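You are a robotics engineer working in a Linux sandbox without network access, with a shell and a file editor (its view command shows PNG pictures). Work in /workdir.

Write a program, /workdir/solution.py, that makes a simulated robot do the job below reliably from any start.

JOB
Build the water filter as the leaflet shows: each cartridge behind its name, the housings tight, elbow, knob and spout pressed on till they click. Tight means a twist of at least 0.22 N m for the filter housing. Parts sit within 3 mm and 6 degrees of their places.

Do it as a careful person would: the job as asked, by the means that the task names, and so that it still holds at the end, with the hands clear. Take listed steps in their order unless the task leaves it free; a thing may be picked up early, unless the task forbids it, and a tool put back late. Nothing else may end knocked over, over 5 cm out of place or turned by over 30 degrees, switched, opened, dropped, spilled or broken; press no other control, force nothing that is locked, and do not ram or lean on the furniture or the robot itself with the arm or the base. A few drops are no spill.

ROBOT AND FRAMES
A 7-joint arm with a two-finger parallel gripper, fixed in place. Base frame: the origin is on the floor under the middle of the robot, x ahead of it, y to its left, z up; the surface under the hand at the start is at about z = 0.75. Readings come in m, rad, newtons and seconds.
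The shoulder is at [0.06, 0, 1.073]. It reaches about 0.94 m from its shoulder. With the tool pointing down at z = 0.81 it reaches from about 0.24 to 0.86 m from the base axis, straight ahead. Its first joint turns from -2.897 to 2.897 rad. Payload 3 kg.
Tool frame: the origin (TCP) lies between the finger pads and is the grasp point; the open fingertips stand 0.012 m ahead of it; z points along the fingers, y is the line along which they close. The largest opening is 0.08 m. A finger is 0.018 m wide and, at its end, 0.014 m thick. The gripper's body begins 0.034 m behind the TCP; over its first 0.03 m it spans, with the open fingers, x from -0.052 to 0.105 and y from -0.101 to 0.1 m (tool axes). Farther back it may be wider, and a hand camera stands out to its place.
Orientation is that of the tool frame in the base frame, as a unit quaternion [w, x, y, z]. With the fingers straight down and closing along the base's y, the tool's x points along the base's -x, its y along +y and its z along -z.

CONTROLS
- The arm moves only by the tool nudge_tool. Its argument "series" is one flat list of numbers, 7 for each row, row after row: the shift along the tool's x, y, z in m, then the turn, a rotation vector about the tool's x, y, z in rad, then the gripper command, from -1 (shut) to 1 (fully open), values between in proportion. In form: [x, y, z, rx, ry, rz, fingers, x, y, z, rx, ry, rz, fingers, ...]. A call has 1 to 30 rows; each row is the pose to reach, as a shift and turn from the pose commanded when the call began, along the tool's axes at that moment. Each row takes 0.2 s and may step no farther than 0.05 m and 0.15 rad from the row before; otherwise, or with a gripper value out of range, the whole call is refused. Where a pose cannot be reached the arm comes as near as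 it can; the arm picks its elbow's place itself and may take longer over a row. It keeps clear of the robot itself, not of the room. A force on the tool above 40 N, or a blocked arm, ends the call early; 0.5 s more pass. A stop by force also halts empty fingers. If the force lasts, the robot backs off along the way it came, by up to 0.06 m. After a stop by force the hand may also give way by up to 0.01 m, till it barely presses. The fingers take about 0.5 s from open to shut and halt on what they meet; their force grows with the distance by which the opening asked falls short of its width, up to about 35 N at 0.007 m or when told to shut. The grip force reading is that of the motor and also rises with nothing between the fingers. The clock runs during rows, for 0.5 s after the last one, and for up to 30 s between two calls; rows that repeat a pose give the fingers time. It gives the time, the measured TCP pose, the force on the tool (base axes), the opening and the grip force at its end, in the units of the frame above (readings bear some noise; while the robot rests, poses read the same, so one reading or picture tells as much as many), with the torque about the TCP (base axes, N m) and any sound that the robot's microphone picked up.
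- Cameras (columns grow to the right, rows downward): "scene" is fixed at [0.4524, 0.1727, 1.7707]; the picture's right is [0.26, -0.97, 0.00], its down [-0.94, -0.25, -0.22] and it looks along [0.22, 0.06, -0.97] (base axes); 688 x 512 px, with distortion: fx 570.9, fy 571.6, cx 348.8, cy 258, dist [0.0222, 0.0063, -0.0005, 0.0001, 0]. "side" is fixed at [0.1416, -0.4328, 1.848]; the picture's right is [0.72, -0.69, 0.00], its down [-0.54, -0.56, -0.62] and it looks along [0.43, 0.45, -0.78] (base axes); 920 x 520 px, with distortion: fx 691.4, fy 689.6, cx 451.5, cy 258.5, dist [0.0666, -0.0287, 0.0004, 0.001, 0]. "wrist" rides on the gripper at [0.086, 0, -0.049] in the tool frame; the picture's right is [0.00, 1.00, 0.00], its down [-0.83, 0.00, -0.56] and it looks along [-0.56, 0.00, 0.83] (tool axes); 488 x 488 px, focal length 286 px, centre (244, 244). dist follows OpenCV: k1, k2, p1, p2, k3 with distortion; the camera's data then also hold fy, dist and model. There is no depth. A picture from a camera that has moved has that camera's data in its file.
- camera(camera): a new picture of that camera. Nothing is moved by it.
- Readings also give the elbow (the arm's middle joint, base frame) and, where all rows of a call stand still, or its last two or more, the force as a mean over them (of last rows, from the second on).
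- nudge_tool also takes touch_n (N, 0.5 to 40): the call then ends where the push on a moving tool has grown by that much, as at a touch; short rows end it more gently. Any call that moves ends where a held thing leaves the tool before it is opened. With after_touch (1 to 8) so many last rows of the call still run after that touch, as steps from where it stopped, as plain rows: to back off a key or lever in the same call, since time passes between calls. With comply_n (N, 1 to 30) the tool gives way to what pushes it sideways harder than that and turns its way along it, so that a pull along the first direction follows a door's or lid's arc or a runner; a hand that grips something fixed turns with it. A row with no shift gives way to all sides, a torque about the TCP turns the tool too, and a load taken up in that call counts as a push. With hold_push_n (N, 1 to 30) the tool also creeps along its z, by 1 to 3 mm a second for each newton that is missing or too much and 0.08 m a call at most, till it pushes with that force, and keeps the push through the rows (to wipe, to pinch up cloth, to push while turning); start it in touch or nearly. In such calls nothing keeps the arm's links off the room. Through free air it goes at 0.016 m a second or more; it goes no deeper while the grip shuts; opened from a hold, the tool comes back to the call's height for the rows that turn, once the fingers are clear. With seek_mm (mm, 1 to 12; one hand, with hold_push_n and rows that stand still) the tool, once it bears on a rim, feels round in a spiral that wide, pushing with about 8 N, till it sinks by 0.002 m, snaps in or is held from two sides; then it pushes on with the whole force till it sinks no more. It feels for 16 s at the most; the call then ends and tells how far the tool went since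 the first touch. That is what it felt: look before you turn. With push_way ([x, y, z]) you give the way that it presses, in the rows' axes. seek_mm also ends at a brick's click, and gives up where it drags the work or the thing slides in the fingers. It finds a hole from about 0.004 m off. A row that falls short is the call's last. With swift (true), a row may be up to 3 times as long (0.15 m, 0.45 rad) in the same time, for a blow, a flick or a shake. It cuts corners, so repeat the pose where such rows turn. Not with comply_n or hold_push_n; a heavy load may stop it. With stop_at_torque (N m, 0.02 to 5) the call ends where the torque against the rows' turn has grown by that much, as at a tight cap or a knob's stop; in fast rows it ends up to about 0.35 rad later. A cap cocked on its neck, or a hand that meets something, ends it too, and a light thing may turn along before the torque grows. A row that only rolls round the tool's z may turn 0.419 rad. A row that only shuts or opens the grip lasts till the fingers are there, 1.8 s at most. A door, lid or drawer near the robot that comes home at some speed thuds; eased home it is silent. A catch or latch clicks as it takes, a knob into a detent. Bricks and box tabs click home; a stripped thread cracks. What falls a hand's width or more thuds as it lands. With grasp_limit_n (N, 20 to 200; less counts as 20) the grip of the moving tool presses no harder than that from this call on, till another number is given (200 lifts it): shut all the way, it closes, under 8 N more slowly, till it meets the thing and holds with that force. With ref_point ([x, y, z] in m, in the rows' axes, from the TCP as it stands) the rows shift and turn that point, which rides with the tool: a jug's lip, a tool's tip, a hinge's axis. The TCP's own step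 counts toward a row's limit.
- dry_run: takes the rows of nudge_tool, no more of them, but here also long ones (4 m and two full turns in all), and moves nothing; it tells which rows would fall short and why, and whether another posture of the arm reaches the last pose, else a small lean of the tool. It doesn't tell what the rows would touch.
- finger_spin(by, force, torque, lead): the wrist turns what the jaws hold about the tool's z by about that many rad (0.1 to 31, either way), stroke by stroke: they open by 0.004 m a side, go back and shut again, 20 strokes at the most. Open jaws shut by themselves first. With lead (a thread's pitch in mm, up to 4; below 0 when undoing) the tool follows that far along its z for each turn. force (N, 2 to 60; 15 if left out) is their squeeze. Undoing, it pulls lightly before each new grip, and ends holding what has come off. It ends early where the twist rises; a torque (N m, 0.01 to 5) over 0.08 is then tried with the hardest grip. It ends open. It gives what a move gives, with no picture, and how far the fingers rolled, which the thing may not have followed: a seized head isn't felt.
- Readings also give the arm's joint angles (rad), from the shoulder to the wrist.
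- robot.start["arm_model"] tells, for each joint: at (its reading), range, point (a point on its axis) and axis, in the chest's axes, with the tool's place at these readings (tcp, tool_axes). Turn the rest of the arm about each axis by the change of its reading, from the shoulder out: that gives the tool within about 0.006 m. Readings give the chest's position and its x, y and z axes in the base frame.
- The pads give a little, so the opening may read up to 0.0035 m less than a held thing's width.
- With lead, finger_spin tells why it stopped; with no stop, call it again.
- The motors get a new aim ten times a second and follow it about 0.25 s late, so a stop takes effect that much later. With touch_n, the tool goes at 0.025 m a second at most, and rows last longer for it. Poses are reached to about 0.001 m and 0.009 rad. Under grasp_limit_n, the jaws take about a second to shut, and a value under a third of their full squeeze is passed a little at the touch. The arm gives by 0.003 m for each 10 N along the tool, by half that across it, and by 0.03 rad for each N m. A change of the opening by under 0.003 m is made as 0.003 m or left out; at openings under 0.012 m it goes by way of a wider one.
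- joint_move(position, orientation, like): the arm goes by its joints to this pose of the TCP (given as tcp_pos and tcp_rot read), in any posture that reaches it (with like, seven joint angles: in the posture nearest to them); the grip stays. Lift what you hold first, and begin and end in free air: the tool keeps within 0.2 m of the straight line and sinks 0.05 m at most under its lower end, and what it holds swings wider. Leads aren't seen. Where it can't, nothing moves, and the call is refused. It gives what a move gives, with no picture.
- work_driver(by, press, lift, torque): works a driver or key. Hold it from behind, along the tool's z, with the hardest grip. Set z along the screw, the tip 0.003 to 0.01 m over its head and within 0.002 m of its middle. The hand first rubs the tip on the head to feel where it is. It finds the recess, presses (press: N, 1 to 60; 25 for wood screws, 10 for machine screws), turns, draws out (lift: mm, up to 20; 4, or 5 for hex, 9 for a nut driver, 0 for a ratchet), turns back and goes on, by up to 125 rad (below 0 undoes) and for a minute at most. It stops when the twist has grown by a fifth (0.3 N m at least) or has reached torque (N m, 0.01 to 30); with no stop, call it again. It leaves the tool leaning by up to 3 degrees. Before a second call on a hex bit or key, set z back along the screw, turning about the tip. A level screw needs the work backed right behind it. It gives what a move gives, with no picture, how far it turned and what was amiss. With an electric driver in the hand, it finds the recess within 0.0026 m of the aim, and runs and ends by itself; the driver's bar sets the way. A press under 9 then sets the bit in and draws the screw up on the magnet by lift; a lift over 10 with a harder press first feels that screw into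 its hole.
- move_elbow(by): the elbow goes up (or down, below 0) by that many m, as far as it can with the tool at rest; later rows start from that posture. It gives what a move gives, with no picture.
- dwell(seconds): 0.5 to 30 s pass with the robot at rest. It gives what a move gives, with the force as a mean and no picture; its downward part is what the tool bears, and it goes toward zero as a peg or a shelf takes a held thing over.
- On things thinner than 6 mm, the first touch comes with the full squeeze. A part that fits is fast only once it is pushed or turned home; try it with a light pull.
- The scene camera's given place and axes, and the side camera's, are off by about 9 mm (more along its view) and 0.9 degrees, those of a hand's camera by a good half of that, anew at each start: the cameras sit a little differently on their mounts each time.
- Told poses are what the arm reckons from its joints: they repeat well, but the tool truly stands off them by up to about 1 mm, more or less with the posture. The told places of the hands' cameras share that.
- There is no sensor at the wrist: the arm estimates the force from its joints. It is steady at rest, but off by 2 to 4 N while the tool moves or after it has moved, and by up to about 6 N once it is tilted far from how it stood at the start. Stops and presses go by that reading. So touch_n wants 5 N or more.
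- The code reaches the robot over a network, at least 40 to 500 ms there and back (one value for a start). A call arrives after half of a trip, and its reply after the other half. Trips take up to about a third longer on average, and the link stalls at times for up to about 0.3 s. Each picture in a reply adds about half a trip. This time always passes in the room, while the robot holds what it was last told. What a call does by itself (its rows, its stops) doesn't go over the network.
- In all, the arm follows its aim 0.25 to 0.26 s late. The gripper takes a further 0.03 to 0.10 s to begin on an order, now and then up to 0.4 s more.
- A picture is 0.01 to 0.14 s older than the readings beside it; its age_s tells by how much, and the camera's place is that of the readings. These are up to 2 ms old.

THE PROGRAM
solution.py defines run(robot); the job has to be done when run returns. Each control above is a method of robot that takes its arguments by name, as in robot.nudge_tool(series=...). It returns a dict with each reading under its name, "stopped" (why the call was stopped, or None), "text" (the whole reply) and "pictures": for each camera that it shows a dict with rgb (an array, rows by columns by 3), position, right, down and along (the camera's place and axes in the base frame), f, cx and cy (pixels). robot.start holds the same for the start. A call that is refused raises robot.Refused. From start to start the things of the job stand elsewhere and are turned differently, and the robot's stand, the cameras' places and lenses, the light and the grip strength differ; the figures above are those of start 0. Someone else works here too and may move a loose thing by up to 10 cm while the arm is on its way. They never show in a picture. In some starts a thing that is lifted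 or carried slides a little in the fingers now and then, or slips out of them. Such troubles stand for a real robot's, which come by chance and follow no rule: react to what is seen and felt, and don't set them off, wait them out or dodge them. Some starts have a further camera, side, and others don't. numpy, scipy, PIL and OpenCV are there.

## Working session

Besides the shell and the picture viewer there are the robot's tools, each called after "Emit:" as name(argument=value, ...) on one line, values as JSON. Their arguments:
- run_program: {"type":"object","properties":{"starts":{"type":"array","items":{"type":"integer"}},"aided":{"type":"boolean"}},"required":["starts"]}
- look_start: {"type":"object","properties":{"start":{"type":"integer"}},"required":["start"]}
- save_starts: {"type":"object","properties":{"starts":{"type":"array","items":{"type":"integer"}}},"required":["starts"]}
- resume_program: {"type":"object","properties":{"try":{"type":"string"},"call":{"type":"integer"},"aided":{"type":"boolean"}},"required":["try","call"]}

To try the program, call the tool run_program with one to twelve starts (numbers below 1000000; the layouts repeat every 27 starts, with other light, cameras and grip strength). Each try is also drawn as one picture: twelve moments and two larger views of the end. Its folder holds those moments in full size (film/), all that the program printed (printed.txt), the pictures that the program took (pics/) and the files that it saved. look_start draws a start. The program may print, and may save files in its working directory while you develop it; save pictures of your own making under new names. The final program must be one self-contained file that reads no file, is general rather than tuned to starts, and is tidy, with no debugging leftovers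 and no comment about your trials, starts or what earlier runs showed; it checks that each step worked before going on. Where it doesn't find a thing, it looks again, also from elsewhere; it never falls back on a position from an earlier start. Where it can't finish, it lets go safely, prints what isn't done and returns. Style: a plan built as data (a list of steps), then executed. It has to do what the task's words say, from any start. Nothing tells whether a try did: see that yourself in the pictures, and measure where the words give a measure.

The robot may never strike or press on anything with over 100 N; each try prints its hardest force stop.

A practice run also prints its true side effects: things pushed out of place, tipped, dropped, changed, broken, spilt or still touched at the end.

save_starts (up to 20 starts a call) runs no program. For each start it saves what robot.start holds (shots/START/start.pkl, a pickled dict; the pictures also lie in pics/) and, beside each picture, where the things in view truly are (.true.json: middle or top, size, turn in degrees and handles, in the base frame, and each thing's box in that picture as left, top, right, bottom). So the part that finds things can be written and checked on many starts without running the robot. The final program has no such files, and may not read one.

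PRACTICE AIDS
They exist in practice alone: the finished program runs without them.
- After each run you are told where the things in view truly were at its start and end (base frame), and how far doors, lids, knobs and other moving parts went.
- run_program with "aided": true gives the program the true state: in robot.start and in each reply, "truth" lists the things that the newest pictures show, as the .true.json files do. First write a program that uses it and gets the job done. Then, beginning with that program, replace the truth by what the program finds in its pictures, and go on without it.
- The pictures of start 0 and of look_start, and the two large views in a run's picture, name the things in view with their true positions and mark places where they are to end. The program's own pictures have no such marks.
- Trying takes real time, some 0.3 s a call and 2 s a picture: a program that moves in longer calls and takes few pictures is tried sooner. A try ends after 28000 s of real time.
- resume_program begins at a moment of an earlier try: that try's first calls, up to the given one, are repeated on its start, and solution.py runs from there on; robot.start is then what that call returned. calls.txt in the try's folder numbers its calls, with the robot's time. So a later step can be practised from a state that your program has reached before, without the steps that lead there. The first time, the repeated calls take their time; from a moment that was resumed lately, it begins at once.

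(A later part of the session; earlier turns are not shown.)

```bash
cd /workdir; cat src/h_hand.py
```

```text
# ---------------------------------------------------------------------------------------------
# Taking, carrying and fastening
# ---------------------------------------------------------------------------------------------

TIGHTENING_TORQUE = 0.32
THREAD_PITCH = 3.0
PROBES = [*(4 * MM * circle(Z, 6)), *(7.5 * MM * circle(Z, 10))]
SLIDES = [np.array([aside * MM, 0, down * MM, 0, pitch * DEG, 0]) for aside, down, pitch in (
    (0, 0, 0), (0, 6, 0), (0, 12, 0), (0, 18, 0), (0, 25, 0), (-6, 0, 0), (6, 0, 0),
    (0, 0, -8), (0, 0, 8), (0, 0, -16), (0, 0, 16))]


class Hold:
    """Follows a part in the fingers by how its look changes from the moment of the grasp.

    A part is taken to slide downward, unless the picture shows that it turned or went aside.
    A long slide is readily believed only of a big part, whose outline cannot be mistaken."""

    TURNS = np.array([2, 3, 3]) * DEG

    def __init__(self, kind, in_hand, tool, view):
        self.shape, self.downward = kind.shape, self.downward_in(tool)
        self.is_big = kind.round and kind.shape.size > 0.04
        self.lever = length(placed(in_hand, kind.shape.outline)).max()
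        first = self.appearance(tool @ in_hand, tool, view, (2 * MM, 2 * MM), self.TURNS)
        self.bias, self.clarity = between(first.pose, tool @ in_hand), first.support

    @staticmethod
    def downward_in(tool):
        return np.arctan2(-tool[2, 0], -tool[2, 2])

    def appearance(self, pose, tool, view, leeway, turns, slide=None):
        """The fit to a view: a close one, or a loose one that begins with the part slid."""
        pivot = tool @ turned(Y, self.downward)
        if slide is not None and self.is_big:
            pose, slide = shifted(pose, slide[2] * pivot[:3, 2]), slide * [1, 1, 0, 1, 1, 1]
        guess = Guess(Body(self.shape, pose), pivot, [leeway[0], 0.5 * MM, leeway[1], *turns])
        if slide is not None:
            guess.change, guess.doubt = slide, guess.doubt * [1, 1, 2, 1, 3, 1]
        fit([view], [guess], blur=2 if slide is None else 6)
        return guess

    def update(self, in_hand, tool, view):
        """The part's pose in the tool's frame, given where it was before."""
        swing, self.downward = self.downward_in(tool) - self.downward, self.downward_in(tool)
        across_sight = length(unit(tool[:3, 3] - view.eye)[:2])
        likely = (0.03 + np.array([np.sin(swing) ** 2, 2 * across_sight ** 6])) * MM
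        pose = tool @ in_hand @ np.linalg.inv(self.bias)
        best = self.appearance(pose, tool, view, likely, [0.4 * MM / self.lever] * 3)
        for leeway, slides, gain in ((likely, [None], 0.08), (likely, SLIDES, 0.1),
                                     ((3 * MM, 2 * MM), SLIDES, 0.3)):
            if best.support < self.clarity - gain:
                rival = max((self.appearance(pose, tool, view, leeway, self.TURNS, slide)
                             for slide in slides), key=lambda guess: guess.support)
                if rival.support > best.support + gain:
                    best = rival
        if best.support < support([view], Body(self.shape, pose)) + 0.15:
            return in_hand
        return between(tool, best.pose @ self.bias)


class Hand:
    """What the hand can do with things. Each action checks itself, and raises Mishap if amiss."""

    def __init__(self, bench):
        self.bench, self.arm, self.hold = bench, bench.arm, None

    def approach(self, thing, grip, views):
        """Brings the open fingers round a thing, after a last look from just before it."""
        bench, arm = self.bench, self.arm
        bench.tried.append(thing.pose @ grip.tool)
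        arm.set_fingers(grip.opening)
        bench.go(thing.pose @ grip.tool @ BACK_OUT)
        view = bench.snap()
        bench.refine(thing, [*views, view], 2 * MM)
        if bench.support(thing, [view]) < 0.25:
            thing.found = False
            raise Mishap("it is not where it was seen")
        tool = thing.pose @ grip.tool
        arm.move_freely(tool @ pose_of(-0.03 * Z))
        if arm.feel(tool) > 2.5 * MM:
            arm.move(tool @ BACK_OUT)
            raise Mishap("the fingers met something on their way to it")

    def grasp(self, thing, grip, views):
        bench, arm = self.bench, self.arm
        self.approach(thing, grip, views)
        arm.set_fingers(0)
        if abs(arm.width - grip.width) > 3 * MM:
            self.back_out(grip.opening)
            raise Mishap("the fingers did not close on it as they should")
        bench.held, bench.grip, thing.astray = thing, grip, False
        self.hold = Hold(thing.kind, bench.in_hand, arm.pose, bench.snap())

    def rise(self, height):
        arm = self.arm
        return arm.move(arm.within_reach(shifted(arm.pose, height * Z)), 0.006)

    def back_out(self, opening):
        arm = self.arm
        arm.set_fingers(opening)
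        arm.expect_free(arm.move(arm.within_reach(arm.pose @ BACK_OUT), 0.008))

    def let_go(self, opening=None):
        bench = self.bench
        bench.held.pose, bench.held = self.arm.pose @ bench.in_hand, None
        self.back_out(opening or bench.grip.opening)

    def check_hold(self, view):
        """Sees how the part sits in the fingers. Returns how far it has strayed."""
        bench, before = self.bench, self.bench.load()
        in_hand = self.hold.update(bench.in_hand, self.arm.pose, view)
        bench.grip = bench.grip._replace(tool=np.linalg.inv(in_hand))
        return length(bench.load() - before).max()

    def lift(self):
        """Lifts the part off its place. If it slides through the fingers, it is put back."""
        bench, arm = self.bench, self.arm
        start, grip = arm.pose, bench.grip
        arm.expect_free(self.rise(0.025))
        self.check_hold(bench.snap())
        if length((bench.in_hand @ grip.tool)[:3, 3]) > 10 * MM:
            arm.feel(start)
            self.let_go()
            raise Mishap("it slid through the fingers as it was lifted")

    def over(self, place, height):
        """The tool's pose that has the part at some height over a place."""
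        return shifted(place.pose, height * Z) @ self.bench.grip.tool

    def aim(self, place):
        """Checks by sight both the hold and the thing that the part is to go on."""
        bench, view = self.bench, self.bench.snap()
        if self.check_hold(view) > 6 * MM:
            raise Mishap("it has slid in the fingers")
        if place.carrier:
            bench.refine(place.carrier, [view], 2 * MM)
            if bench.support(place.carrier, [view]) < 0.25:
                place.carrier.found = False
                raise Mishap(f"the {place.carrier.name} is not where it was seen")

    def bring(self, place):
        """Carries the part to just above a place."""
        bench, arm = self.bench, self.arm
        bench.tried.append(self.over(place, 0))
        low = self.over(place, place.depth + 5 * MM)
        outline = np.vstack([placed(low, np.vstack([HAND, bench.load()])),
                             *finger_points(low[None], arm.width)])
        bench.go(arm.within_reach(shifted(low, max(bench.relief().lift_to_clear(outline), 0) * Z)))
        self.aim(place)
        arm.move_freely(self.over(place, place.depth + 5 * MM), 0.01)
        self.aim(place)
        arm.move_freely(self.over(place, place.depth + 4 * MM))

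    def drop(self, place):
        """Lets a ring fall over its boss; the fingers part no more than the pin allows."""
        self.arm.feel(self.over(place, 0))
        self.let_go(9 * MM)

    def height_over(self, place):
        return (self.arm.pose - self.over(place, 0))[2, 3]

    def lower(self, place):
        """Lowers the part until it bears on something. Tells whether it went in."""
        arm = self.arm
        arm.feel(shifted(arm.pose, -(self.height_over(place) + 4 * MM) * Z), 6)
        if self.height_over(place) > 4 * MM and not arm.clicked:
            arm.push_down(8, 3 * MM)
        return self.height_over(place) < 6.5 * MM or arm.clicked

    def insert(self, place):
        """Lowers the part into a place; if it lands on the rim, it is tried a little aside."""
        if self.lower(place):
            return
        for aside in placed(turned(Z, len(self.bench.tried)), PROBES):
            self.rise(4 * MM)
            self.arm.move_freely(shifted(self.over(place, place.depth + 4 * MM), aside))
            self.arm.feel(shifted(self.arm.pose, -8 * MM * Z), 6)
            if self.height_over(place) < place.depth - 2.5 * MM and self.lower(place):
                return
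        raise Mishap("it did not find its way in")

    def stand(self, place):
        """Lowers the part until it stands, and lets go."""
        if place.depth:
            self.insert(place)
        elif self.arm.feel(self.over(place, -4 * MM)) > 10 * MM:
            raise Mishap("it came to rest too high")
        self.let_go()

    def cover(self, place):
        """Lowers a housing over its cartridge onto the thread, and lets go."""
        arm = self.arm
        if arm.feel(self.over(place, 12 * MM)) > 3 * MM:
            raise Mishap("it caught on its way down")
        self.aim(place)
        arm.move(self.over(place, 11 * MM))
        arm.feel(self.over(place, -4 * MM))
        if self.height_over(place) > 6 * MM:
            arm.push_down(8, 5 * MM)
        if self.height_over(place) > 6 * MM:
            raise Mishap("it came to rest too high")
        self.let_go()

    def press(self, place):
        """Pushes the part in, harder each time, until it clicks, and lets go."""
        self.insert(place)
        for force, seek in ((16, 0), (24, 0), (30, 3 * MM), (30, 0)):
            if not self.arm.clicked:
                self.arm.push_down(force, seek)
        if not self.arm.clicked:
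            raise Mishap("it did not click")
        self.let_go()

    def straddle(self, tools, costs, opening):
        """Takes the open fingers down to the cheapest of some tool poses, and returns it."""
        if not np.isfinite(costs).any():
            raise Mishap("its seat is out of reach")
        tool = tools[np.argmin(costs)]
        self.bench.tried.append(tool)
        self.arm.set_fingers(opening)
        self.bench.go(tool @ BACK_OUT)
        if self.arm.feel(tool) > 2.5 * MM:
            raise Mishap("the fingers met something on their way down")
        return tool

    def unhook(self, thing, seat, aside):
        """Pushes a ring that hangs on the pin, some way aside, back over its boss."""
        bench, arm = self.bench, self.arm
        tools = shifted(seat, aside / 2 - 2.3 * MM * Z) @ SPINS @ SEAL_PRESS.tool
        costs = Room(bench, thing).costs(tools, np.full(len(tools), 0.08))
        tool = self.straddle(tools, costs - 100 * (tools[:, :3, 1] @ unit(aside)) ** 2, 0.08)
        arm.feel(shifted(tool, -aside / 2))
        arm.set_fingers(SEAL_PRESS.width + 11 * MM)
        self.back_out(SEAL_PRESS.opening)

    def pat_down(self, thing, seat):
        """Centres a ring on its boss and presses it down on both sides, for it may hang askew."""
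        bench, arm = self.bench, self.arm
        aside = (thing.pose - seat)[:3, 3] * [1, 1, 0]
        if length(aside) > 7 * MM:
            self.unhook(thing, seat, aside)
        slope = thing.pose[:3, 2] - Z
        across = unit(slope) if length(slope) > 6 * DEG else arm.pose[:3, 1]
        tools = seat @ SPINS @ SEAL_PRESS.tool
        costs = Room(bench, thing, bench.base).costs(tools, np.full(len(tools), SEAL_PRESS.opening))
        costs -= 20 * (tools[:, :3, 1] @ across) ** 2 + tools[:, :3, 1] @ arm.pose[:3, 1]
        tool = self.straddle(tools, costs, SEAL_PRESS.opening)
        arm.set_fingers(SEAL_PRESS.width + 10 * MM)
        arm.move_freely(shifted(tool, 18 * MM * Z), 0.006)
        arm.set_fingers(SEAL_PRESS.width)
        arm.feel(tool, stride=0.0015)
        self.back_out(SEAL_PRESS.width + 4 * MM)

    def tighten(self, thing, seat):
        """Screws a standing housing down until the twist is reached."""
        bench, arm = self.bench, self.arm
        tools = shifted(seat, (thing.pose - seat)[2, 3] * Z) @ SPINS @ CAP_GRIP.tool
        costs = Room(bench, thing).costs(tools, np.full(len(tools), CAP_GRIP.opening))
        self.straddle(tools, costs, CAP_GRIP.opening)
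        for _ in range(3):
            stopped = arm.note(bench.robot.finger_spin(by=16, force=30, torque=TIGHTENING_TORQUE,
                                                       lead=THREAD_PITCH))
            if stopped:
                break
        self.back_out(CAP_GRIP.opening)
        if "rose to the torque" not in (stopped or ""):
            raise Mishap(f"it did not come tight ({stopped})")

    def slide(self, thing, shift, views):
        """Slides a thing along the table."""
        bench, arm = self.bench, self.arm
        (costs,), _ = Room(bench).rate(thing.kind, [thing.pose])
        costs += [grip.cost for grip in thing.kind.grips]
        if not np.isfinite(costs).any():
            raise Mishap(f"there is no way to grip the {thing.name}")
        grip = thing.kind.grips[np.argmin(costs)]
        self.grasp(thing, grip, views)
        try:
            arm.expect_free(arm.move(shifted(arm.pose, shift), 0.005))
        finally:
            self.let_go()

    def recover(self):
        """Gets the hand back into free air, and notes whether and how it still holds its part."""
        bench, arm = self.bench, self.arm
        if bench.held and arm.width < bench.grip.width / 2:
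            lost, bench.held = bench.held, None
            lost.pose, lost.found = arm.pose @ bench.in_hand, False
            arm.note(bench.robot.dwell(seconds=2))
        self.rise(0.025)
        if bench.held:
            self.check_hold(bench.snap())
```

```bash
cd /workdir; cat src/g_route.py src/i_plan.py
```

```text
# ---------------------------------------------------------------------------------------------
# Choosing grips, and stops on the way where one grip cannot do
# ---------------------------------------------------------------------------------------------

BACK_OUT = pose_of(-0.04 * Z)
REGRIP_COST = 8.0
REPEAT_COST = 5.0
DEAD_END_COST = 200.0


class Place(NamedTuple):
    """A pose on a carrier (None: the table), and the depth by which a part goes into it."""
    carrier: Thing
    local: np.ndarray
    depth: float = 0.0

    @property
    def pose(self):
        return self.local if self.carrier is None else self.carrier.pose @ self.local


class Room:
    """Rates tool poses by the room about the hand and the arm, and by their ease of reach."""

    def __init__(self, bench, *without, pins=False):
        self.bench, self.linkage = bench, bench.arm.linkage
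        self.firm = bench.relief(*without, heaps=False, pins=pins)
        self.heaped = bench.relief(*without)

    def costs(self, tools, openings):
        """Infinite where the tool cannot stand, or cannot back out along the fingers."""
        costs = np.full(len(tools), np.inf)
        tilts = np.arccos(np.clip(-tools[:, 2, 2], -1, 1))
        stretch = np.maximum(self.linkage.stretch(tools), self.linkage.stretch(tools @ BACK_OUT))
        worth = np.flatnonzero((tilts < 68 * DEG) & (abs(tools[:, 2, 1]) < 0.24)
                               & (stretch < Linkage.REACH))
        for batch in np.array_split(worth, 1 + len(worth) // 300):
            if len(batch):
                costs[batch] = self.crowding(tools[batch], openings[batch])
        for tried in self.bench.tried:
            change = (tools - tried)[:, :3] / [0.4, 0.4, 0.4, 0.02]
            costs += REPEAT_COST * np.exp(-(change ** 2).sum((1, 2)))
        return (costs + 1.5 * tilts ** 2 + 10 * tools[:, 2, 1] ** 2
                + 100 * np.maximum(stretch - Linkage.EASY_REACH, 0))

    def crowding(self, tools, openings):
        costs, gap = np.full(len(tools), np.inf), self.firm.gap
        fingers, hand = finger_points(tools, openings), placed(tools, HAND)
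        scraping = np.maximum(0.5 * MM - gap(fingers), 0)
        free = np.flatnonzero(scraping < 2 * MM)
        free = free[gap(hand[free]) > 3 * MM]
        if len(free):
            _, margins, forearms = self.linkage.solve(tools[free])
            back = BACK_OUT[2, 3] * tools[free, None, :3, 2]
            fingers, body = fingers[free], np.concatenate([hand[free], forearms], 1)
            near = np.minimum(gap(fingers + 5 * MM * Z), gap(fingers + back / 2))
            wide = np.min([gap(body), gap(body + back), gap(fingers + back) + 2 * MM], 0)
            indoors = self.bench.indoors(body[:, ::7] + back, 0.02)
            sound = (margins > 0.08) & (wide > 3 * MM) & indoors
            brushing = np.maximum(6 * MM - self.heaped.gap(body), 0)
            costs[free[sound]] = (8 * np.exp(-np.maximum(near, -MM) / (2.5 * MM))
                                  + 12 * np.exp(-np.maximum(wide, 0) / (4 * MM))
                                  + 150 * brushing + 10 * np.maximum(0.35 - margins, 0))[sound]
        return costs + 8 * scraping / MM

    def rate(self, kind, poses):
        """For a part at each pose: the cost of each grip, and its best spin about its own axis."""
        spins = SPINS if kind.round else SPINS[:1]
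        holds, _, openings, _ = (np.array(column)[:, None] for column in zip(*kind.grips))
        tools = np.array(poses)[:, None, None] @ spins @ holds
        openings = np.broadcast_to(openings, tools.shape[:3])
        costs = self.costs(tools.reshape(-1, 4, 4), openings.ravel()).reshape(openings.shape)
        return costs.min(2), spins[costs.argmin(2)]


class Route:
    """The cheapest way of a part to its place, with up to three stops to change the grip.

    With `via_stop` it does not go there directly. No stop lies near a thing to `spare`."""

    def __init__(self, bench, thing, goal, via_stop=False, spare=None):
        self.bench, self.thing, self.kind, self.goal = bench, thing, thing.kind, goal
        self.via_stop, self.spare = via_stop, spare
        if bench.held is thing:
            self.kind = replace(self.kind, grips=[bench.grip, *self.kind.grips])
        self.room = Room(bench, thing)
        self.own = np.array([grip.cost for grip in self.kind.grips])
        (direct,), (self.goal_spins,) = self.room.rate(self.kind, [goal.pose])
        self.direct = direct + self.own

    def stops(self):
        """Places to leave the part at, each with the pose that it then rests in."""
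        bench, kind, stops = self.bench, self.kind, []
        if kind.stemmed:
            for holder in bench.holders:
                places = [Place(bench.tray, pose, 14 * MM)
                          for pose in holder @ pose_of(2 * MM * Z) @ SPINS]
                stops += [(place, place.pose) for place in places]
        spot = self.free_spot()
        for rest in kind.rests[kind.stemmed:3] if spot is not None else ():
            for yaw in SPINS[:1] if kind.spins_freely(rest) else SPINS[::2]:
                for tilt in (0, -30 * DEG, 30 * DEG) if kind.squat else (0,):
                    poses = [yaw @ rest @ turned(Y, angle) for angle in (tilt, 0)]
                    left, lying_pose = (shifted(pose, spot - self.footing(pose)) for pose in poses)
                    stops.append((Place(None, left), lying_pose))
        if self.spare:
            stops = [stop for stop in stops if length(stop[1][:3, 3] - self.spare.middle) > 0.1]
        outline = kind.shape.outline
        return [(place, rests) for place, rests in stops
                if self.room.firm.gap(placed(place.pose, outline) + (place.depth + 2 * MM) * Z) > 0]

    def footing(self, pose):
        """The point under the part's middle, level with its lowest point."""
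        points = placed(pose, self.kind.shape.skin)
        return np.r_[points[:, :2].mean(0), points[:, 2].min()]

    def free_spot(self):
        """A bare place on the table, within easy reach and far from everything."""
        bench, cells = self.bench, self.bench.clear
        if not len(cells):
            return None
        others = np.vstack([some(bench.heaps, 500) if len(bench.heaps) else bench.heaps,
                            *(thing.outline for thing in bench.things(self.thing))])
        room = KDTree(others[:, :2]).query(cells[:, :2])[0]
        awkwardness = 0.5 * abs(bench.arm.linkage.radius(cells) - 0.45)
        return cells[np.argmax(np.minimum(room, 0.13) - awkwardness)]

    @cached_property
    def detour(self):
        """For each grip: the cost by way of the best stop, and that stop."""
        stops = self.stops()
        if not stops:
            return np.full(len(self.own), np.inf), [None] * len(self.own)
        leaving, spins = self.room.rate(self.kind, [place.pose for place, _ in stops])
        taking, settled = leaving.copy(), [k for k, (place, rests) in enumerate(stops)
                                           if not np.allclose(place.pose, rests)]
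        if settled:
            taking[settled] = self.room.rate(self.kind, [stops[k][1] for k in settled])[0]
            leaving[settled] += 3
        onward = self.direct
        for _ in range(3):
            rest_of_way = np.minimum((taking + onward).min(1, keepdims=True), DEAD_END_COST)
            costs = leaving + rest_of_way + REGRIP_COST + self.own
            onward = np.minimum(self.direct, costs.min(0))
        return costs.min(0), [stops[k][0]._replace(local=stops[k][0].local @ spins[k, grip])
                              for grip, k in enumerate(costs.argmin(0))]

    def first_grip(self):
        """The grip to take the part with, if there is one."""
        room = Room(self.bench, self.thing, pins=True)
        (costs,), (spins,) = room.rate(self.kind, [self.thing.pose])
        totals = costs + (np.inf if self.via_stop else self.direct)
        if totals.min() > costs.min() + REGRIP_COST + 2 and np.isfinite(costs).any():
            totals = np.minimum(totals, costs + self.detour[0])
        if totals.min() > DEAD_END_COST:
            return None
        best = int(np.argmin(totals))
        grip = self.kind.grips[best]
        return grip._replace(tool=spins[best] @ grip.tool)

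    def destination(self):
        """Where to go with the part as it is held: to the goal or to a stop."""
        direct = np.inf if self.via_stop else self.direct[0]
        if direct > REGRIP_COST + 2 and self.detour[0][0] < direct:
            return self.detour[1][0]
        if not np.isfinite(direct):
            raise Mishap("there is no room to put it down")
        return self.goal._replace(local=self.goal.local @ self.goal_spins[0])


# ---------------------------------------------------------------------------------------------
# The plan and its execution
# ---------------------------------------------------------------------------------------------

ATTEMPTS = 12


class Step(NamedTuple):
    """A part and its seat on the base (mm).

    It is let go `release` above the seat, after going `depth` into or over what takes it.
    `fasten` takes it there from just above. `secure` follows, with `secure_grip`, once it is on
    its seat to within `leeway` (mm aside, mm above and degrees).
    """
    name: str
    kind: Kind
    at: tuple
    height: float
    depth: float
    fasten: Callable
    release: float = 0.0
    secure: Callable = None
    secure_grip: Grip = None
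    leeway: tuple = (4, 12, 4.5)

    @property
    def seat(self):
        return pose_of(np.r_[self.at, self.height] * MM)

    def goal(self, base):
        return Place(base, shifted(self.seat, self.release * MM * Z), self.depth * MM)

    def misfit(self, base, thing):
        """How far a part is aside of the seat and above it, and by what angle it is turned."""
        offset = between(base.pose @ self.seat, thing.pose)
        angle = np.arccos(min(offset[2, 2], 1)) if self.kind.round else length(turn_of(offset))
        return length(offset[:2, 3]), offset[2, 3], angle

    def is_engaged(self, base, thing):
        leeway = np.multiply(self.leeway, (MM, MM, DEG))
        return thing.found and thing.kind is self.kind and all(self.misfit(base, thing) < leeway)

    def is_home(self, base, thing):
        aside, above, angle = self.misfit(base, thing)
        return aside < 4 * MM and above < 2.8 * MM and angle < 4.5 * DEG


class Builder:
    """Carries out the steps of a plan, and checks each of them."""

    def __init__(self, robot, plan):
        self.robot, self.to_do = robot, list(plan)
        self.bench = Bench(robot, [Thing(step.name, step.kind) for step in plan])
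        self.hand, self.arm = Hand(self.bench), self.bench.arm
        self.approved_site, self.tries_with_grip, self.hemmed_in = np.zeros(3), 0, set()

    def attempt(self, name, stage):
        """Repeats a stage until it tells of success."""
        troubled = False
        for _ in range(ATTEMPTS):
            try:
                if troubled:
                    self.hand.recover()
                troubled = False
                if stage():
                    return True
            except (Mishap, self.robot.Refused) as trouble:
                print(f"{name}: {trouble}")
                troubled = True
        return False

    def strain(self, shift):
        """The cost of the most awkward step that is left, with the base shifted."""
        trial, worst = copy.copy(self.bench), 0.0
        trial.base = replace(trial.base, pose=shifted(trial.base.pose, shift))
        for step in self.to_do:
            kind = replace(step.kind, grips=[step.secure_grip]) if step.secure else step.kind
            part = Thing(step.name, kind, found=True)
            trial.loose = [part]
            worst = max(worst, Route(trial, part, step.goal(trial.base)).direct.min())
            trial.join_to_base(part, step.seat)
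        return min(worst, DEAD_END_COST)

    def better_site(self):
        """The shift of the base toward the robot that is needed to reach all its seats, if any."""
        bench, base = self.bench, self.bench.base
        best, least = None, self.strain(np.zeros(3)) - 2.5
        relief, homeward = bench.relief(base), self.arm.linkage.azimuth(base.middle) + np.pi
        for distance in (0.04, 0.08, 0.12, 0.16):
            for veer in (0, -0.3, 0.3, -0.7, 0.7):
                shift = distance * heading(homeward + veer)
                swept = base.outline + np.linspace(shift / 4, shift, 4)[:, None]
                is_open = relief.is_bare(swept) and bench.indoors(swept, 0.01).all()
                if is_open and least > 3 + 15 * distance:
                    cost = self.strain(shift) + 15 * distance
                    if cost < least:
                        best, least = shift, cost
        return best

    def base_is_handy(self):
        """Tells whether the base stands well; if not, it is slid nearer."""
        bench, base = self.bench, self.bench.base
        bench.find_missing()
        if length(base.pose[:3, 3] - self.approved_site) > 0.015:
            shift = self.better_site()
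            if shift is not None:
                self.hand.slide(base, shift, bench.locate(base))
                bench.locate(base)
                return False
            self.approved_site = base.pose[:3, 3].copy()
        return True

    def route(self, thing, via_stop=False):
        """The way of a part. One that is not yet due only goes aside, away from the one that is."""
        due = self.bench.due
        goal = next(step for step in self.to_do if step.kind is thing.kind).goal(self.bench.base)
        if thing is due:
            return Route(self.bench, thing, goal, via_stop)
        return Route(self.bench, thing, goal, via_stop=True, spare=due)

    def take(self, thing):
        """Grasps a part, if there is a grip that leads on."""
        views = self.bench.locate(thing)
        grip = self.route(thing).first_grip()
        if grip is not None:
            self.hand.grasp(thing, grip, views)
            self.tries_with_grip, self.arm.clicked = 0, False
        return grip is not None

    def take_or_make_room(self, thing):
        """Grasps a part. If it is hemmed in, its like go first; then a neighbour is taken away."""
        if self.take(thing):
            return

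        def leeway(other):
            offsets = other.outline - thing.middle
            return (length(offsets[:, :2]) - 0.6 * offsets[:, 2]).min()

        if thing in self.hemmed_in:
            for other in sorted(self.bench.loose, key=leeway):
                if other is not thing and leeway(other) < 0.04 and self.take(other):
                    return
        self.hemmed_in.add(thing)
        self.bench.loose.sort(key=lambda each: each is thing)
        raise Mishap("no grip leads to its place")

    def deliver(self, via_stop=False):
        """Takes the held part to its place and tells so, or else to a stop on the way."""
        bench, hand, thing = self.bench, self.hand, self.bench.held
        self.tries_with_grip += 1
        bench.find_missing()
        route = self.route(thing, via_stop or self.tries_with_grip % 4 == 0)
        place = route.destination()
        hand.bring(place)
        if place.carrier is not bench.base:
            hand.stand(place)
            return False
        self.to_do[0].fasten(hand, place)
        thing.pose = route.goal.pose
        return True

    def inspect(self, thing):
        """Looks at a part on its seat from two sides, to see how it sits."""
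        bench, base = self.bench, self.bench.base
        thing.pose = base.pose @ bench.seat
        views = [bench.look_at_thing(thing)]
        views.append(bench.look_at_thing(thing, views))
        base.found = bench.refine(base, views).support > 0.3
        thing.found = bench.is_seated(thing, views, least_support=0.4)
        if not thing.found:
            raise Mishap("it is not to be seen in its place")

    def advance(self):
        """Takes the next part one stage on. Tells whether it is now home."""
        bench, base, step = self.bench, self.bench.base, self.to_do[0]
        thing = next(each for each in bench.loose if each.kind is step.kind)
        bench.due, bench.seat, pressed = thing, step.seat, step.fasten is Hand.press
        if not bench.held and not self.base_is_handy():
            return False
        self.to_do.sort(key=lambda each: not each.is_engaged(base, thing))
        if step is not self.to_do[0]:
            return False
        if not bench.held and not step.is_engaged(base, thing):
            self.take_or_make_room(thing)
            self.hand.lift()
        if bench.held:
            if not self.deliver():
                return False
        elif pressed and not self.arm.clicked:
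            if not self.take(thing):
                raise Mishap("there is no grip to press it with")
            self.hand.press(step.goal(base))
        if step.secure:
            step.secure(self.hand, thing, base.pose @ step.seat)
        self.inspect(thing)
        if not step.is_home(base, thing) or pressed and not self.arm.clicked:
            return False
        bench.join_to_base(thing, step.seat)
        return True

    def do(self, step):
        self.bench.tried.clear()
        return self.attempt(step.name, self.advance)

    def build(self):
        if self.attempt("looking round", self.bench.survey):
            while self.to_do and self.do(self.to_do[0]):
                self.to_do.pop(0)

    def withdraw(self):
        """Puts down what the hand still holds, and takes the hand clear."""
        bench, arm = self.bench, self.arm

        def put_aside():
            if bench.held:
                self.deliver(via_stop=True)
            return True

        def leave():
            if bench.held:
                arm.feel(shifted(arm.pose, (TABLE - arm.pose[2, 3]) * Z))
                self.hand.let_go()
            return not self.hand.rise(max(TABLE + 0.28 - arm.pose[2, 3], 0.01))

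        self.attempt("putting down", put_aside)
        self.attempt("withdrawing", leave)


PLAN = [
    *(Step("seal ring", RING, boss, PLATE_TOP, 0, Hand.drop, release=17,
           secure=Hand.pat_down, secure_grip=SEAL_PRESS, leeway=(21, 19, 40)) for boss in BOSSES),
    Step("sediment cartridge", SEDIMENT, BOSSES[0], BOSS_TOP, 16, Hand.stand),
    Step("carbon cartridge", CARBON, BOSSES[1], BOSS_TOP, 16, Hand.stand),
    Step("mineral cartridge", MINERAL, BOSSES[2], BOSS_TOP, 16, Hand.stand),
    *(Step("housing", HOUSING, boss, 32, 94, Hand.cover, release=6,
           secure=Hand.tighten, secure_grip=CAP_GRIP) for boss in BOSSES),
    Step("elbow", ELBOW, INLET, 30, 14, Hand.press),
    Step("knob", KNOB, VALVE, 33.3, 12, Hand.press),
    Step("spout", SPOUT, OUTLET, 30, 14, Hand.press),
]


def run(robot):
    builder = Builder(robot, PLAN)
    builder.build()
    builder.withdraw()
    if builder.to_do:
        print("Not done:", ", ".join(step.name for step in builder.to_do))
    else:
        print("The water filter is built.")
```

```bash
cd /workdir; cat src/f_bench.py
```

```text
# ---------------------------------------------------------------------------------------------
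# The table as the robot knows it
# ---------------------------------------------------------------------------------------------

@dataclass(eq=False)
class Thing:
    """`pose` is where it was last seen, and `found` whether it is believed to be there still.

    A thing that has gone `astray` may lean or lie on others."""
    name: str
    kind: Kind
    pose: np.ndarray = None
    found: bool = False
    astray: bool = False

    @property
    def body(self):
        return Body(self.kind.shape, self.pose)

    @property
    def middle(self):
        return placed(self.pose, self.kind.shape.middle[None])[0]

    @property
    def outline(self):
        return placed(self.pose, self.kind.shape.outline)

    def spans(self, places, margin=0.0):
        """Which places lie over its slab."""
        local = placed(np.linalg.inv(self.pose), places)
        return (abs(local[:, :2]) < self.kind.shape.slab[:2] + margin).all(1)

    def guess(self, slack=8 * MM):
        """That it rests about where it was last seen."""
        rise, tilt = (6 * MM, 10 * DEG) if self.astray else self.kind.play
        turn = 1e-4 if self.kind.spins_freely(self.pose) else slack / self.kind.shape.size
        return Guess(self.body, pose_of(self.middle), [slack, slack, rise, tilt, tilt, turn])


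CAMERA = np.array([0.086, 0, -0.049])
SIGHT = unit(np.array([-0.36, 0, 0.93]))


def sightings():
    """Tool poses at the origin that look down on a place from all sides, at several slants."""
    downs = [-Z] + [np.sin(slant) * heading(side) - np.cos(slant) * Z
                    for slant in (18 * DEG, 34 * DEG) for side in np.arange(0, 360, 45) * DEG]
    tools = []
    for upright_tool in SPINS[::2] @ DOWNWARD:
        sight = upright_tool[:3, :3] @ SIGHT
        tools += [turned(unit(np.cross(sight, down)), np.arccos(min(sight @ down, 1)))
                  @ upright_tool for down in downs]
    return np.array(tools)


SIGHTINGS = sightings()


class Bench:
    """Looks at the table and keeps track of everything on it."""

    def __init__(self, robot, parts):
        self.robot, self.arm, self.mount = robot, Arm(robot), Mount()
        self.base, self.loose = Thing("base", BASE), list(parts)
        self.boards = [Thing("board", BOARD), Thing("board", BOARD)]
        self.tray, self.holders = None, []
        self.due, self.seat = None, None
        self.held, self.grip, self.tried = None, None, []
        self.heaps, self.clear = np.empty((2, 0, 3))
        self.fence = np.array([[1, 0, -2.0]])

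    # What is known ---------------------------------------------------------------------------

    def things(self, *without):
        return [thing for thing in (self.base, *self.loose, *self.boards)
                if thing.found and thing not in without]

    @property
    def in_hand(self):
        """The pose of what the hand holds, in the tool's frame."""
        return np.linalg.inv(self.grip.tool)

    def bodies(self, *without):
        if self.held:
            self.held.pose = self.arm.pose @ self.in_hand
        return [thing.body for thing in self.things(*without)]

    def load(self):
        """The outline of what the hand holds, in the tool's frame."""
        return placed(self.in_hand, self.held.kind.shape.outline) if self.held else np.empty((0, 3))

    def relief(self, *without, heaps=True, wary=True, pins=False):
        """The height map. A wary one is high everywhere while anything is unaccounted for."""
        points = [skins(self.bodies(self.held, *without)), [[0.5, 0, TABLE]], *[self.heaps] * heaps]
        if pins:
            points.append(placed(self.base.pose, PINS.skin))
        complete = all(thing.found for thing in (self.base, *self.loose))
        return Relief(np.vstack(points), TABLE + 0.19 if wary and not complete else TABLE)

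    def indoors(self, outlines, margin=0.04):
        """Which outlines stay over the table as far as it was seen; beyond may be walls."""
        return (outlines[..., :2] @ self.fence[:, :2].T + self.fence[:, 2]).max((-1, -2)) < -margin

    def join_to_base(self, thing, seat):
        self.loose.remove(thing)
        self.base.kind = replace(self.base.kind,
                                 shape=self.base.kind.shape.joined(thing.kind.shape, seat))

    # Looking ---------------------------------------------------------------------------------

    def go(self, tool):
        self.arm.travel(tool, self.relief(), self.load())

    def snap(self):
        fingers = finger_points(self.arm.pose[None], self.arm.width)[0]
        picture = self.robot.camera(camera="wrist")["pictures"]["wrist"]
        return View(picture, self.mount, np.split(fingers, 2))

    def look_at(self, points, distance, earlier=(), subject=None, roll=None):
        """A view of the points from a free and easy place, and from a new side if possible.

        `roll` asks for a spin of the hand, from the one that has the camera toward the robot."""
        linkage, target = self.arm.linkage, (points.min(0) + points.max(0)) / 2
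        tools = np.tile(SIGHTINGS, (3, 1, 1))
        distances = distance + np.repeat([0, 0.06, 0.14], len(SIGHTINGS))
        sights = tools[:, :3, :3] @ SIGHT
        eyes = target - distances[:, None] * sights
        tools[:, :3, 3] = eyes - tools[:, :3, :3] @ CAMERA
        joints, margins, forearms = linkage.solve(tools)
        outlines = np.concatenate([placed(tools, np.vstack([HAND[::3], self.load()])), forearms,
                                   finger_points(tools, self.arm.width)[:, ::3]], 1)
        leans, spins = lean_and_spin(tools)
        costs = (20 * (distances - distance) + 2 * length(leans) ** 2
                 + 0.3 * abs(joints[:, 6] - self.arm.reading["joint angles"][6])
                 + 60 * np.maximum(linkage.stretch(tools) - Linkage.EASY_REACH, 0)
                 + 100 * (margins < 0.15) + 1000 * (self.relief().gap(outlines) < 20 * MM)
                 + 1000 * ~self.indoors(outlines[:, ::5]))
        if roll is not None:
            costs += 2 * wrapped(spins - linkage.azimuth(target) - roll) ** 2
        for view in earlier:
            costs += 5 * np.exp(-(length(unit(target - view.eye) - sights) / 0.45) ** 2)
        others, best = self.bodies(subject, self.held), np.argsort(costs)[:60]
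        costs = costs[best] + [12 * hidden(some(points, 60), eyes[k], others).mean() for k in best]
        if costs.min() >= 1000:
            raise Mishap("there is no room to look from")
        self.go(self.arm.within_reach(tools[best[np.argmin(costs)]]))
        return self.snap()

    def look_at_thing(self, thing, earlier=(), roll=None):
        distance = 0.25 + 0.35 * thing.kind.shape.size
        return self.look_at(thing.outline, distance, earlier, thing, roll)

    def evidence(self, views, thing, on_base=False):
        """What the views say about one thing, given all the others."""
        if thing in self.boards:
            known = skins(board.body for board in self.boards if board.found and board is not thing)
            return [Evidence(view, known) for view in views]
        if not on_base or self.base not in self.things(thing):
            return [Evidence(view, skins(self.bodies(thing, *self.boards))) for view in views]
        base, flat = skins([self.base.body]), self.base.kind.shape.skin[:, 2] == PLATE_TOP * MM
        known = np.vstack([skins(self.bodies(thing, self.base, *self.boards)), base[~flat]])
        return [Evidence(view, known, base[flat]) for view in views]

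    def evidence_at(self, views, thing):
        """What the views say about a thing about the place where it is believed to be."""
        on_base = self.base.found and self.base.spans(thing.middle[None], 0.02)[0]
        return self.evidence(views, thing, on_base)

    def likeness(self, thing, views):
        return likeness(self.evidence_at(views, thing), thing.body)

    def overlap(self, thing):
        """A measure of how much of a part would lie inside other things at a pose."""
        shape, relief = thing.kind.shape, self.relief(thing, heaps=False, wary=False)
        return lambda pose: relief.buried(placed(pose, shape.outline)) if shape.slab is None else 0

    def merit(self, thing, guess, evidence, lenience=1.0):
        """How good a fit of the thing is; zero if it cannot be the thing."""
        shape, score = thing.kind.shape, likeness(evidence, guess.body)
        if score < lenience * thing.kind.likely:
            return 0.0
        if shape.slab is None and (guess.support < lenience * 0.42
                                   or self.overlap(thing)(guess.pose) > 0.3):
            return 0.0
        return score + 0.5 * guess.support

    def refine(self, thing, views, slack=8 * MM, blur=4.0):
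        """Fits a thing to the views."""
        guess = thing.guess(slack)
        fit(views, [guess], self.bodies(thing), blur)
        self.rest(thing, guess.pose)
        return guess

    def rest(self, thing, pose):
        """Gives a thing a pose, raised by as much as a part would stick in the table or a board."""
        points = placed(pose, thing.kind.shape.skin)
        floor = np.full(len(points), TABLE)
        for board in self.things(self.base, *self.loose):
            floor[board.spans(points, -4 * MM)] = TABLE + board.kind.shape.slab[2]
        sunk = np.clip((floor - points[:, 2]).max(), 0, 4 * MM)
        thing.pose = shifted(pose, sunk * Z) if thing in self.loose else pose

    def support(self, thing, views):
        return support(views, thing.body, self.bodies(thing))

    # Finding things --------------------------------------------------------------------------

    def grounds(self, thing, on_base, allowed):
        """The heights at which a thing may rest, each with a test of the places that it spans."""
        slabs = [slab for slab in ([self.base] if on_base else self.boards)
                 if slab.found and thing.kind.shape.slab is None]

        def on_table(places):
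            return allowed(places) & ~np.any([slab.spans(places, -0.03) for slab in slabs], 0)

        return [(TABLE, on_table)] * (not on_base) + [
            (TABLE + slab.kind.shape.slab[2],
             lambda places, slab=slab: allowed(places) & slab.spans(places, 0.03))
            for slab in slabs]

    def search(self, thing, views, near=None, within=0.2):
        """The pose at which the views show a thing best, if they show it, and its merit."""
        def allowed(places):
            inside = abs(self.arm.linkage.radius(places) - 0.6) < 0.37
            return inside if near is None else inside & (length((places - near)[:, :2]) < within)

        kind, others, overlap = thing.kind, self.bodies(thing), self.overlap(thing)
        best, most = None, 0.0
        for on_base in (False, True):
            grounds = self.grounds(thing, on_base, allowed)
            if grounds and best is None:
                evidence = self.evidence(views, thing, on_base)
                for pose in candidates(evidence, kind, grounds, overlap, 5):
                    guess = replace(thing, pose=pose).guess(3 * kind.spacing)
                    fit(views, [guess], others, blur=kind.spacing / (0.75 * MM))
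                    merit = self.merit(thing, guess, evidence)
                    if merit > most:
                        best, most = guess.pose, merit
        return best, most

    def spot(self, thing, views, near=None):
        """Takes a thing's pose from the views, and tells whether they show it."""
        pose, _ = self.search(thing, views, near)
        thing.found = pose is not None
        if thing.found:
            thing.pose = pose
        return thing.found

    def is_seated(self, thing, views, least_support=0.47, within=np.inf):
        """Whether the views show the part that is due on its seat; if so, it gets that pose.

        The seat counts only `within` some distance of the part's last place."""
        if thing is not self.due or not self.base.found:
            return False
        seat, others = self.base.pose @ self.seat, self.bodies(thing)
        if length((thing.pose - seat)[:2, 3]) > within:
            return False
        doubt = [1.5 * MM, 1.5 * MM, thing.kind.rise, 1.5 * DEG, 1.5 * DEG, 4 * DEG]
        guesses = [Guess(Body(thing.kind.shape, pose), pose, doubt)
                   for pose in seat @ np.array([np.eye(4), *thing.kind.faults])]
        for guess in guesses:
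            fit(views, [guess], others)
        best = max(guesses, key=lambda guess: guess.support + 0.01 * (guess is guesses[0]))
        if best.support < least_support or colouring(views, best.body, others) < 0.3:
            return False
        thing.pose, thing.found = best.pose, True
        return True

    def find(self, thing):
        """Looks for a thing about its last place, and then all over the table."""
        thing.found, thing.astray, views = False, thing in self.loose, []
        if thing.pose is not None:
            near = np.r_[thing.middle[:2], TABLE + 0.02]
            for _ in range(4):
                views.append(self.look_at(near + 0.08 * circle(Z, 20), 0.34, views))
                if len(views) > 1 and self.spot(thing, views, near):
                    return views
            if self.is_seated(thing, views):
                return views
        for depth in (0.0, -0.2, 0.12):
            views += self.sweep(depth, 0.3)
            if self.spot(thing, views):
                return views
        raise Mishap(f"the {thing.name} is nowhere to be seen")

    def find_missing(self):
        for thing in (self.base, *self.loose):
            if not thing.found:
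                self.find(thing)

    def locate(self, thing):
        """Makes sure of a thing and its neighbours with a fresh look; returns the views."""
        for _ in range(4):
            self.find_missing()
            views = [self.look_at_thing(thing)]
            if thing.astray or not thing.kind.round:
                views.append(self.look_at_thing(thing, views))
            if not self.has_stayed(thing, views):
                views = self.find(thing)[-2:]
                views.append(self.look_at_thing(thing, views))
                thing.found = self.has_stayed(thing, views)
            self.review(views[-1], thing)
            if all(each.found for each in (self.base, *self.loose)):
                return views
        raise Mishap(f"the {thing.name} could not be made out")

    def has_stayed(self, thing, views):
        """Whether the views show a thing about where it was. Its pose is brought up to date."""
        if self.is_seated(thing, views, within=10 * MM):
            return True
        before, guess = thing.middle, self.refine(thing, views, 4 * MM)
        merit = self.merit(thing, guess, self.evidence_at(views, thing), lenience=0.85)
        rival, rival_merit = self.search(thing, views, before, 0.15)
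        if rival_merit > merit + 0.04:
            self.rest(thing, rival)
        return max(merit, rival_merit) > 0 and length(thing.middle - before) < 0.02

    def review(self, view, *without):
        """Notices which things in plain sight are no longer where they were."""
        for thing in self.things(self.held, *self.boards, *without):
            points = thing.outline
            plain = view.shows(points) & ~hidden(points, view.eye, self.bodies(thing))
            if plain.mean() > 0.6 and length(thing.middle - view.eye) < 0.45:
                if self.likeness(thing, [view]) < 0.75 * thing.kind.likely:
                    thing.found = False

    # Getting to know the table ---------------------------------------------------------------

    def work_area(self):
        """Places on the table where the fixed camera sees the green of the boards."""
        for camera in ("scene", "side"):
            if camera in self.robot.start["pictures"]:
                view = View(self.robot.start["pictures"][camera], Mount())
                red, green, blue = cv2.split(np.log(view.blurred(2) + 8))
                mask = ndimage.binary_opening(green - np.maximum(red, blue) > 0.05, iterations=3)
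                places = view.onto_level(np.argwhere(mask)[:, ::-1], TABLE)
                places = places[self.arm.linkage.radius(places) < 1.0]
                if len(places) > 300:
                    return places
        return np.array([0.6 * heading(angle) + TABLE * Z for angle in spread(-0.9, 0.9, 0.1)])

    def sweep(self, depth=0.0, wider=0.0):
        """Views along a line across the work area, `depth` beyond its middle."""
        linkage, places = self.arm.linkage, self.work_area()
        low, high = np.percentile(linkage.azimuth(places), [3, 97])
        ahead, foot = (low + high) / 2, np.r_[linkage.shoulder[:2], TABLE]
        depth += np.percentile((places - foot) @ heading(ahead), [3, 97]).mean() + 0.04
        views = []
        for azimuth in spread(low + 0.12 - wider, high - 0.12 + wider, 0.17 / depth):
            radius = min(depth / np.cos(min(abs(azimuth - ahead), 1.0)), 0.85)
            target = foot + radius * heading(azimuth)
            tool = turned(Z, (ahead + azimuth) / 2) @ turned(Y, 0.25) @ DOWNWARD
            focus = CAMERA + 0.4 * unit(SIGHT - 0.22 * X)
            tool = self.arm.within_reach(shifted(tool, target - tool[:3, :3] @ focus))
            if self.indoors(placed(tool, HAND)):
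                self.go(tool)
                views.append(self.snap())
        return views

    def map_table(self, views):
        """Notes where the table ends, where it is clear, and heaps for what else lies on it."""
        axis, known = np.arange(-1.2, 1.2, 0.01), skins(self.bodies(*self.boards))
        cells = lattice(axis, axis, [TABLE])
        seen, ground = np.zeros((2, len(cells)))
        for view in views:
            close = length(cells - view.eye) < 0.62
            evidence, where = Evidence(view, known), view.index(view.project(cells[close]))
            seen[close] += evidence.free[where]
            ground[close] += evidence.colour("ground")[where]
        bare, covered = (np.reshape(mask, (len(axis), -1)) for mask in (
            ground > 0.35 * seen, (seen > 0) & (ground <= 0.35 * seen)))
        areas = ndimage.label(ndimage.binary_opening(bare, iterations=2))[0].ravel()
        sizes = np.bincount(areas)
        table = cells[(areas > 0) & (sizes[areas] > 0.2 * sizes[1:].max(initial=0))]
        self.fence = ConvexHull(np.vstack([table, 0.35 * circle(Z, 12)])[:, :2]).equations
        covered = ndimage.binary_opening(covered, iterations=1)
        inward = 0.01 * ndimage.distance_transform_edt(~bare).ravel()
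        heaps = (cells + np.minimum(1.5 * inward, 0.27)[:, None] * Z)[
            covered.ravel() & (self.arm.linkage.radius(cells) > 0.45)
            & self.indoors(cells[:, None], -0.01)]
        self.heaps = (heaps[:, None] + lattice((-4, 0, 4), (-4, 0, 4), [0]) * MM).reshape(-1, 3)
        self.clear = cells[ndimage.binary_erosion(bare, iterations=6).ravel()]

    def calibrate(self):
        """Learns the camera's offset by fitting the base to views from all round."""
        for _ in range(3):
            views = []
            for roll in (1.5, 0, -1.5, -2.7):
                views.append(self.look_at_thing(self.base, views, roll))
            if self.spot(self.base, views[-2:]):
                guess = self.base.guess(15 * MM)
                fit(views, [guess], blur=8, mount=self.mount)
                self.base.pose = guess.pose
                if min(self.support(self.base, [view]) for view in views) > 0.3:
                    return views
                self.mount.offset = np.eye(4)
            else:
                self.find(self.base)
        raise Mishap("the base could not be made out from close by")

    def note_holders(self):
        """The housings' board has two holders along the side that the housings leave free."""
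        housings = [thing.middle for thing in self.things() if thing.kind is HOUSING]
        boards = [board for board in self.boards
                  if housings and board.found and board.spans(np.array(housings)).sum() > 1]
        if boards:
            self.tray = tray = boards[0]
            row, robot = placed(np.linalg.inv(tray.pose),
                                [np.median(housings, 0), self.arm.linkage.shoulder])
            self.holders = [pose_of(np.multiply(at, [-np.sign(robot[0]), -np.sign(row[1]), 1]) * MM)
                            for at in HOLDERS]
            for holder in self.holders:
                tray.kind = replace(tray.kind, shape=tray.kind.shape.joined(HOLDER, holder))

    def survey(self):
        """Finds the base, the boards and the parts."""
        wide = self.sweep()
        self.mount.balance(wide)
        self.map_table(wide)
        if not self.spot(self.base, wide):
            wide = self.find(self.base)
        around, close = self.calibrate(), []
        for board in self.boards:
            if self.spot(board, wide + around):
                for roll in (-1.5, 1.5):
                    close.append(
                        self.look_at(board.outline + 0.03 * Z, 0.33, close[-1:], board, roll))
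        for thing in sorted(self.loose, key=lambda part: -part.kind.shape.size * part.kind.round):
            self.spot(thing, close + wide)
        self.note_holders()
        things = self.things()
        guesses = [thing.guess() for thing in things]
        fit(around + close, guesses, blur=2, mount=self.mount)
        for thing, guess in zip(things, guesses):
            thing.pose = guess.pose
        self.map_table(wide + around + close)
        for thing in self.loose:
            if thing.kind.stemmed:
                self.locate(thing)
        return True
```

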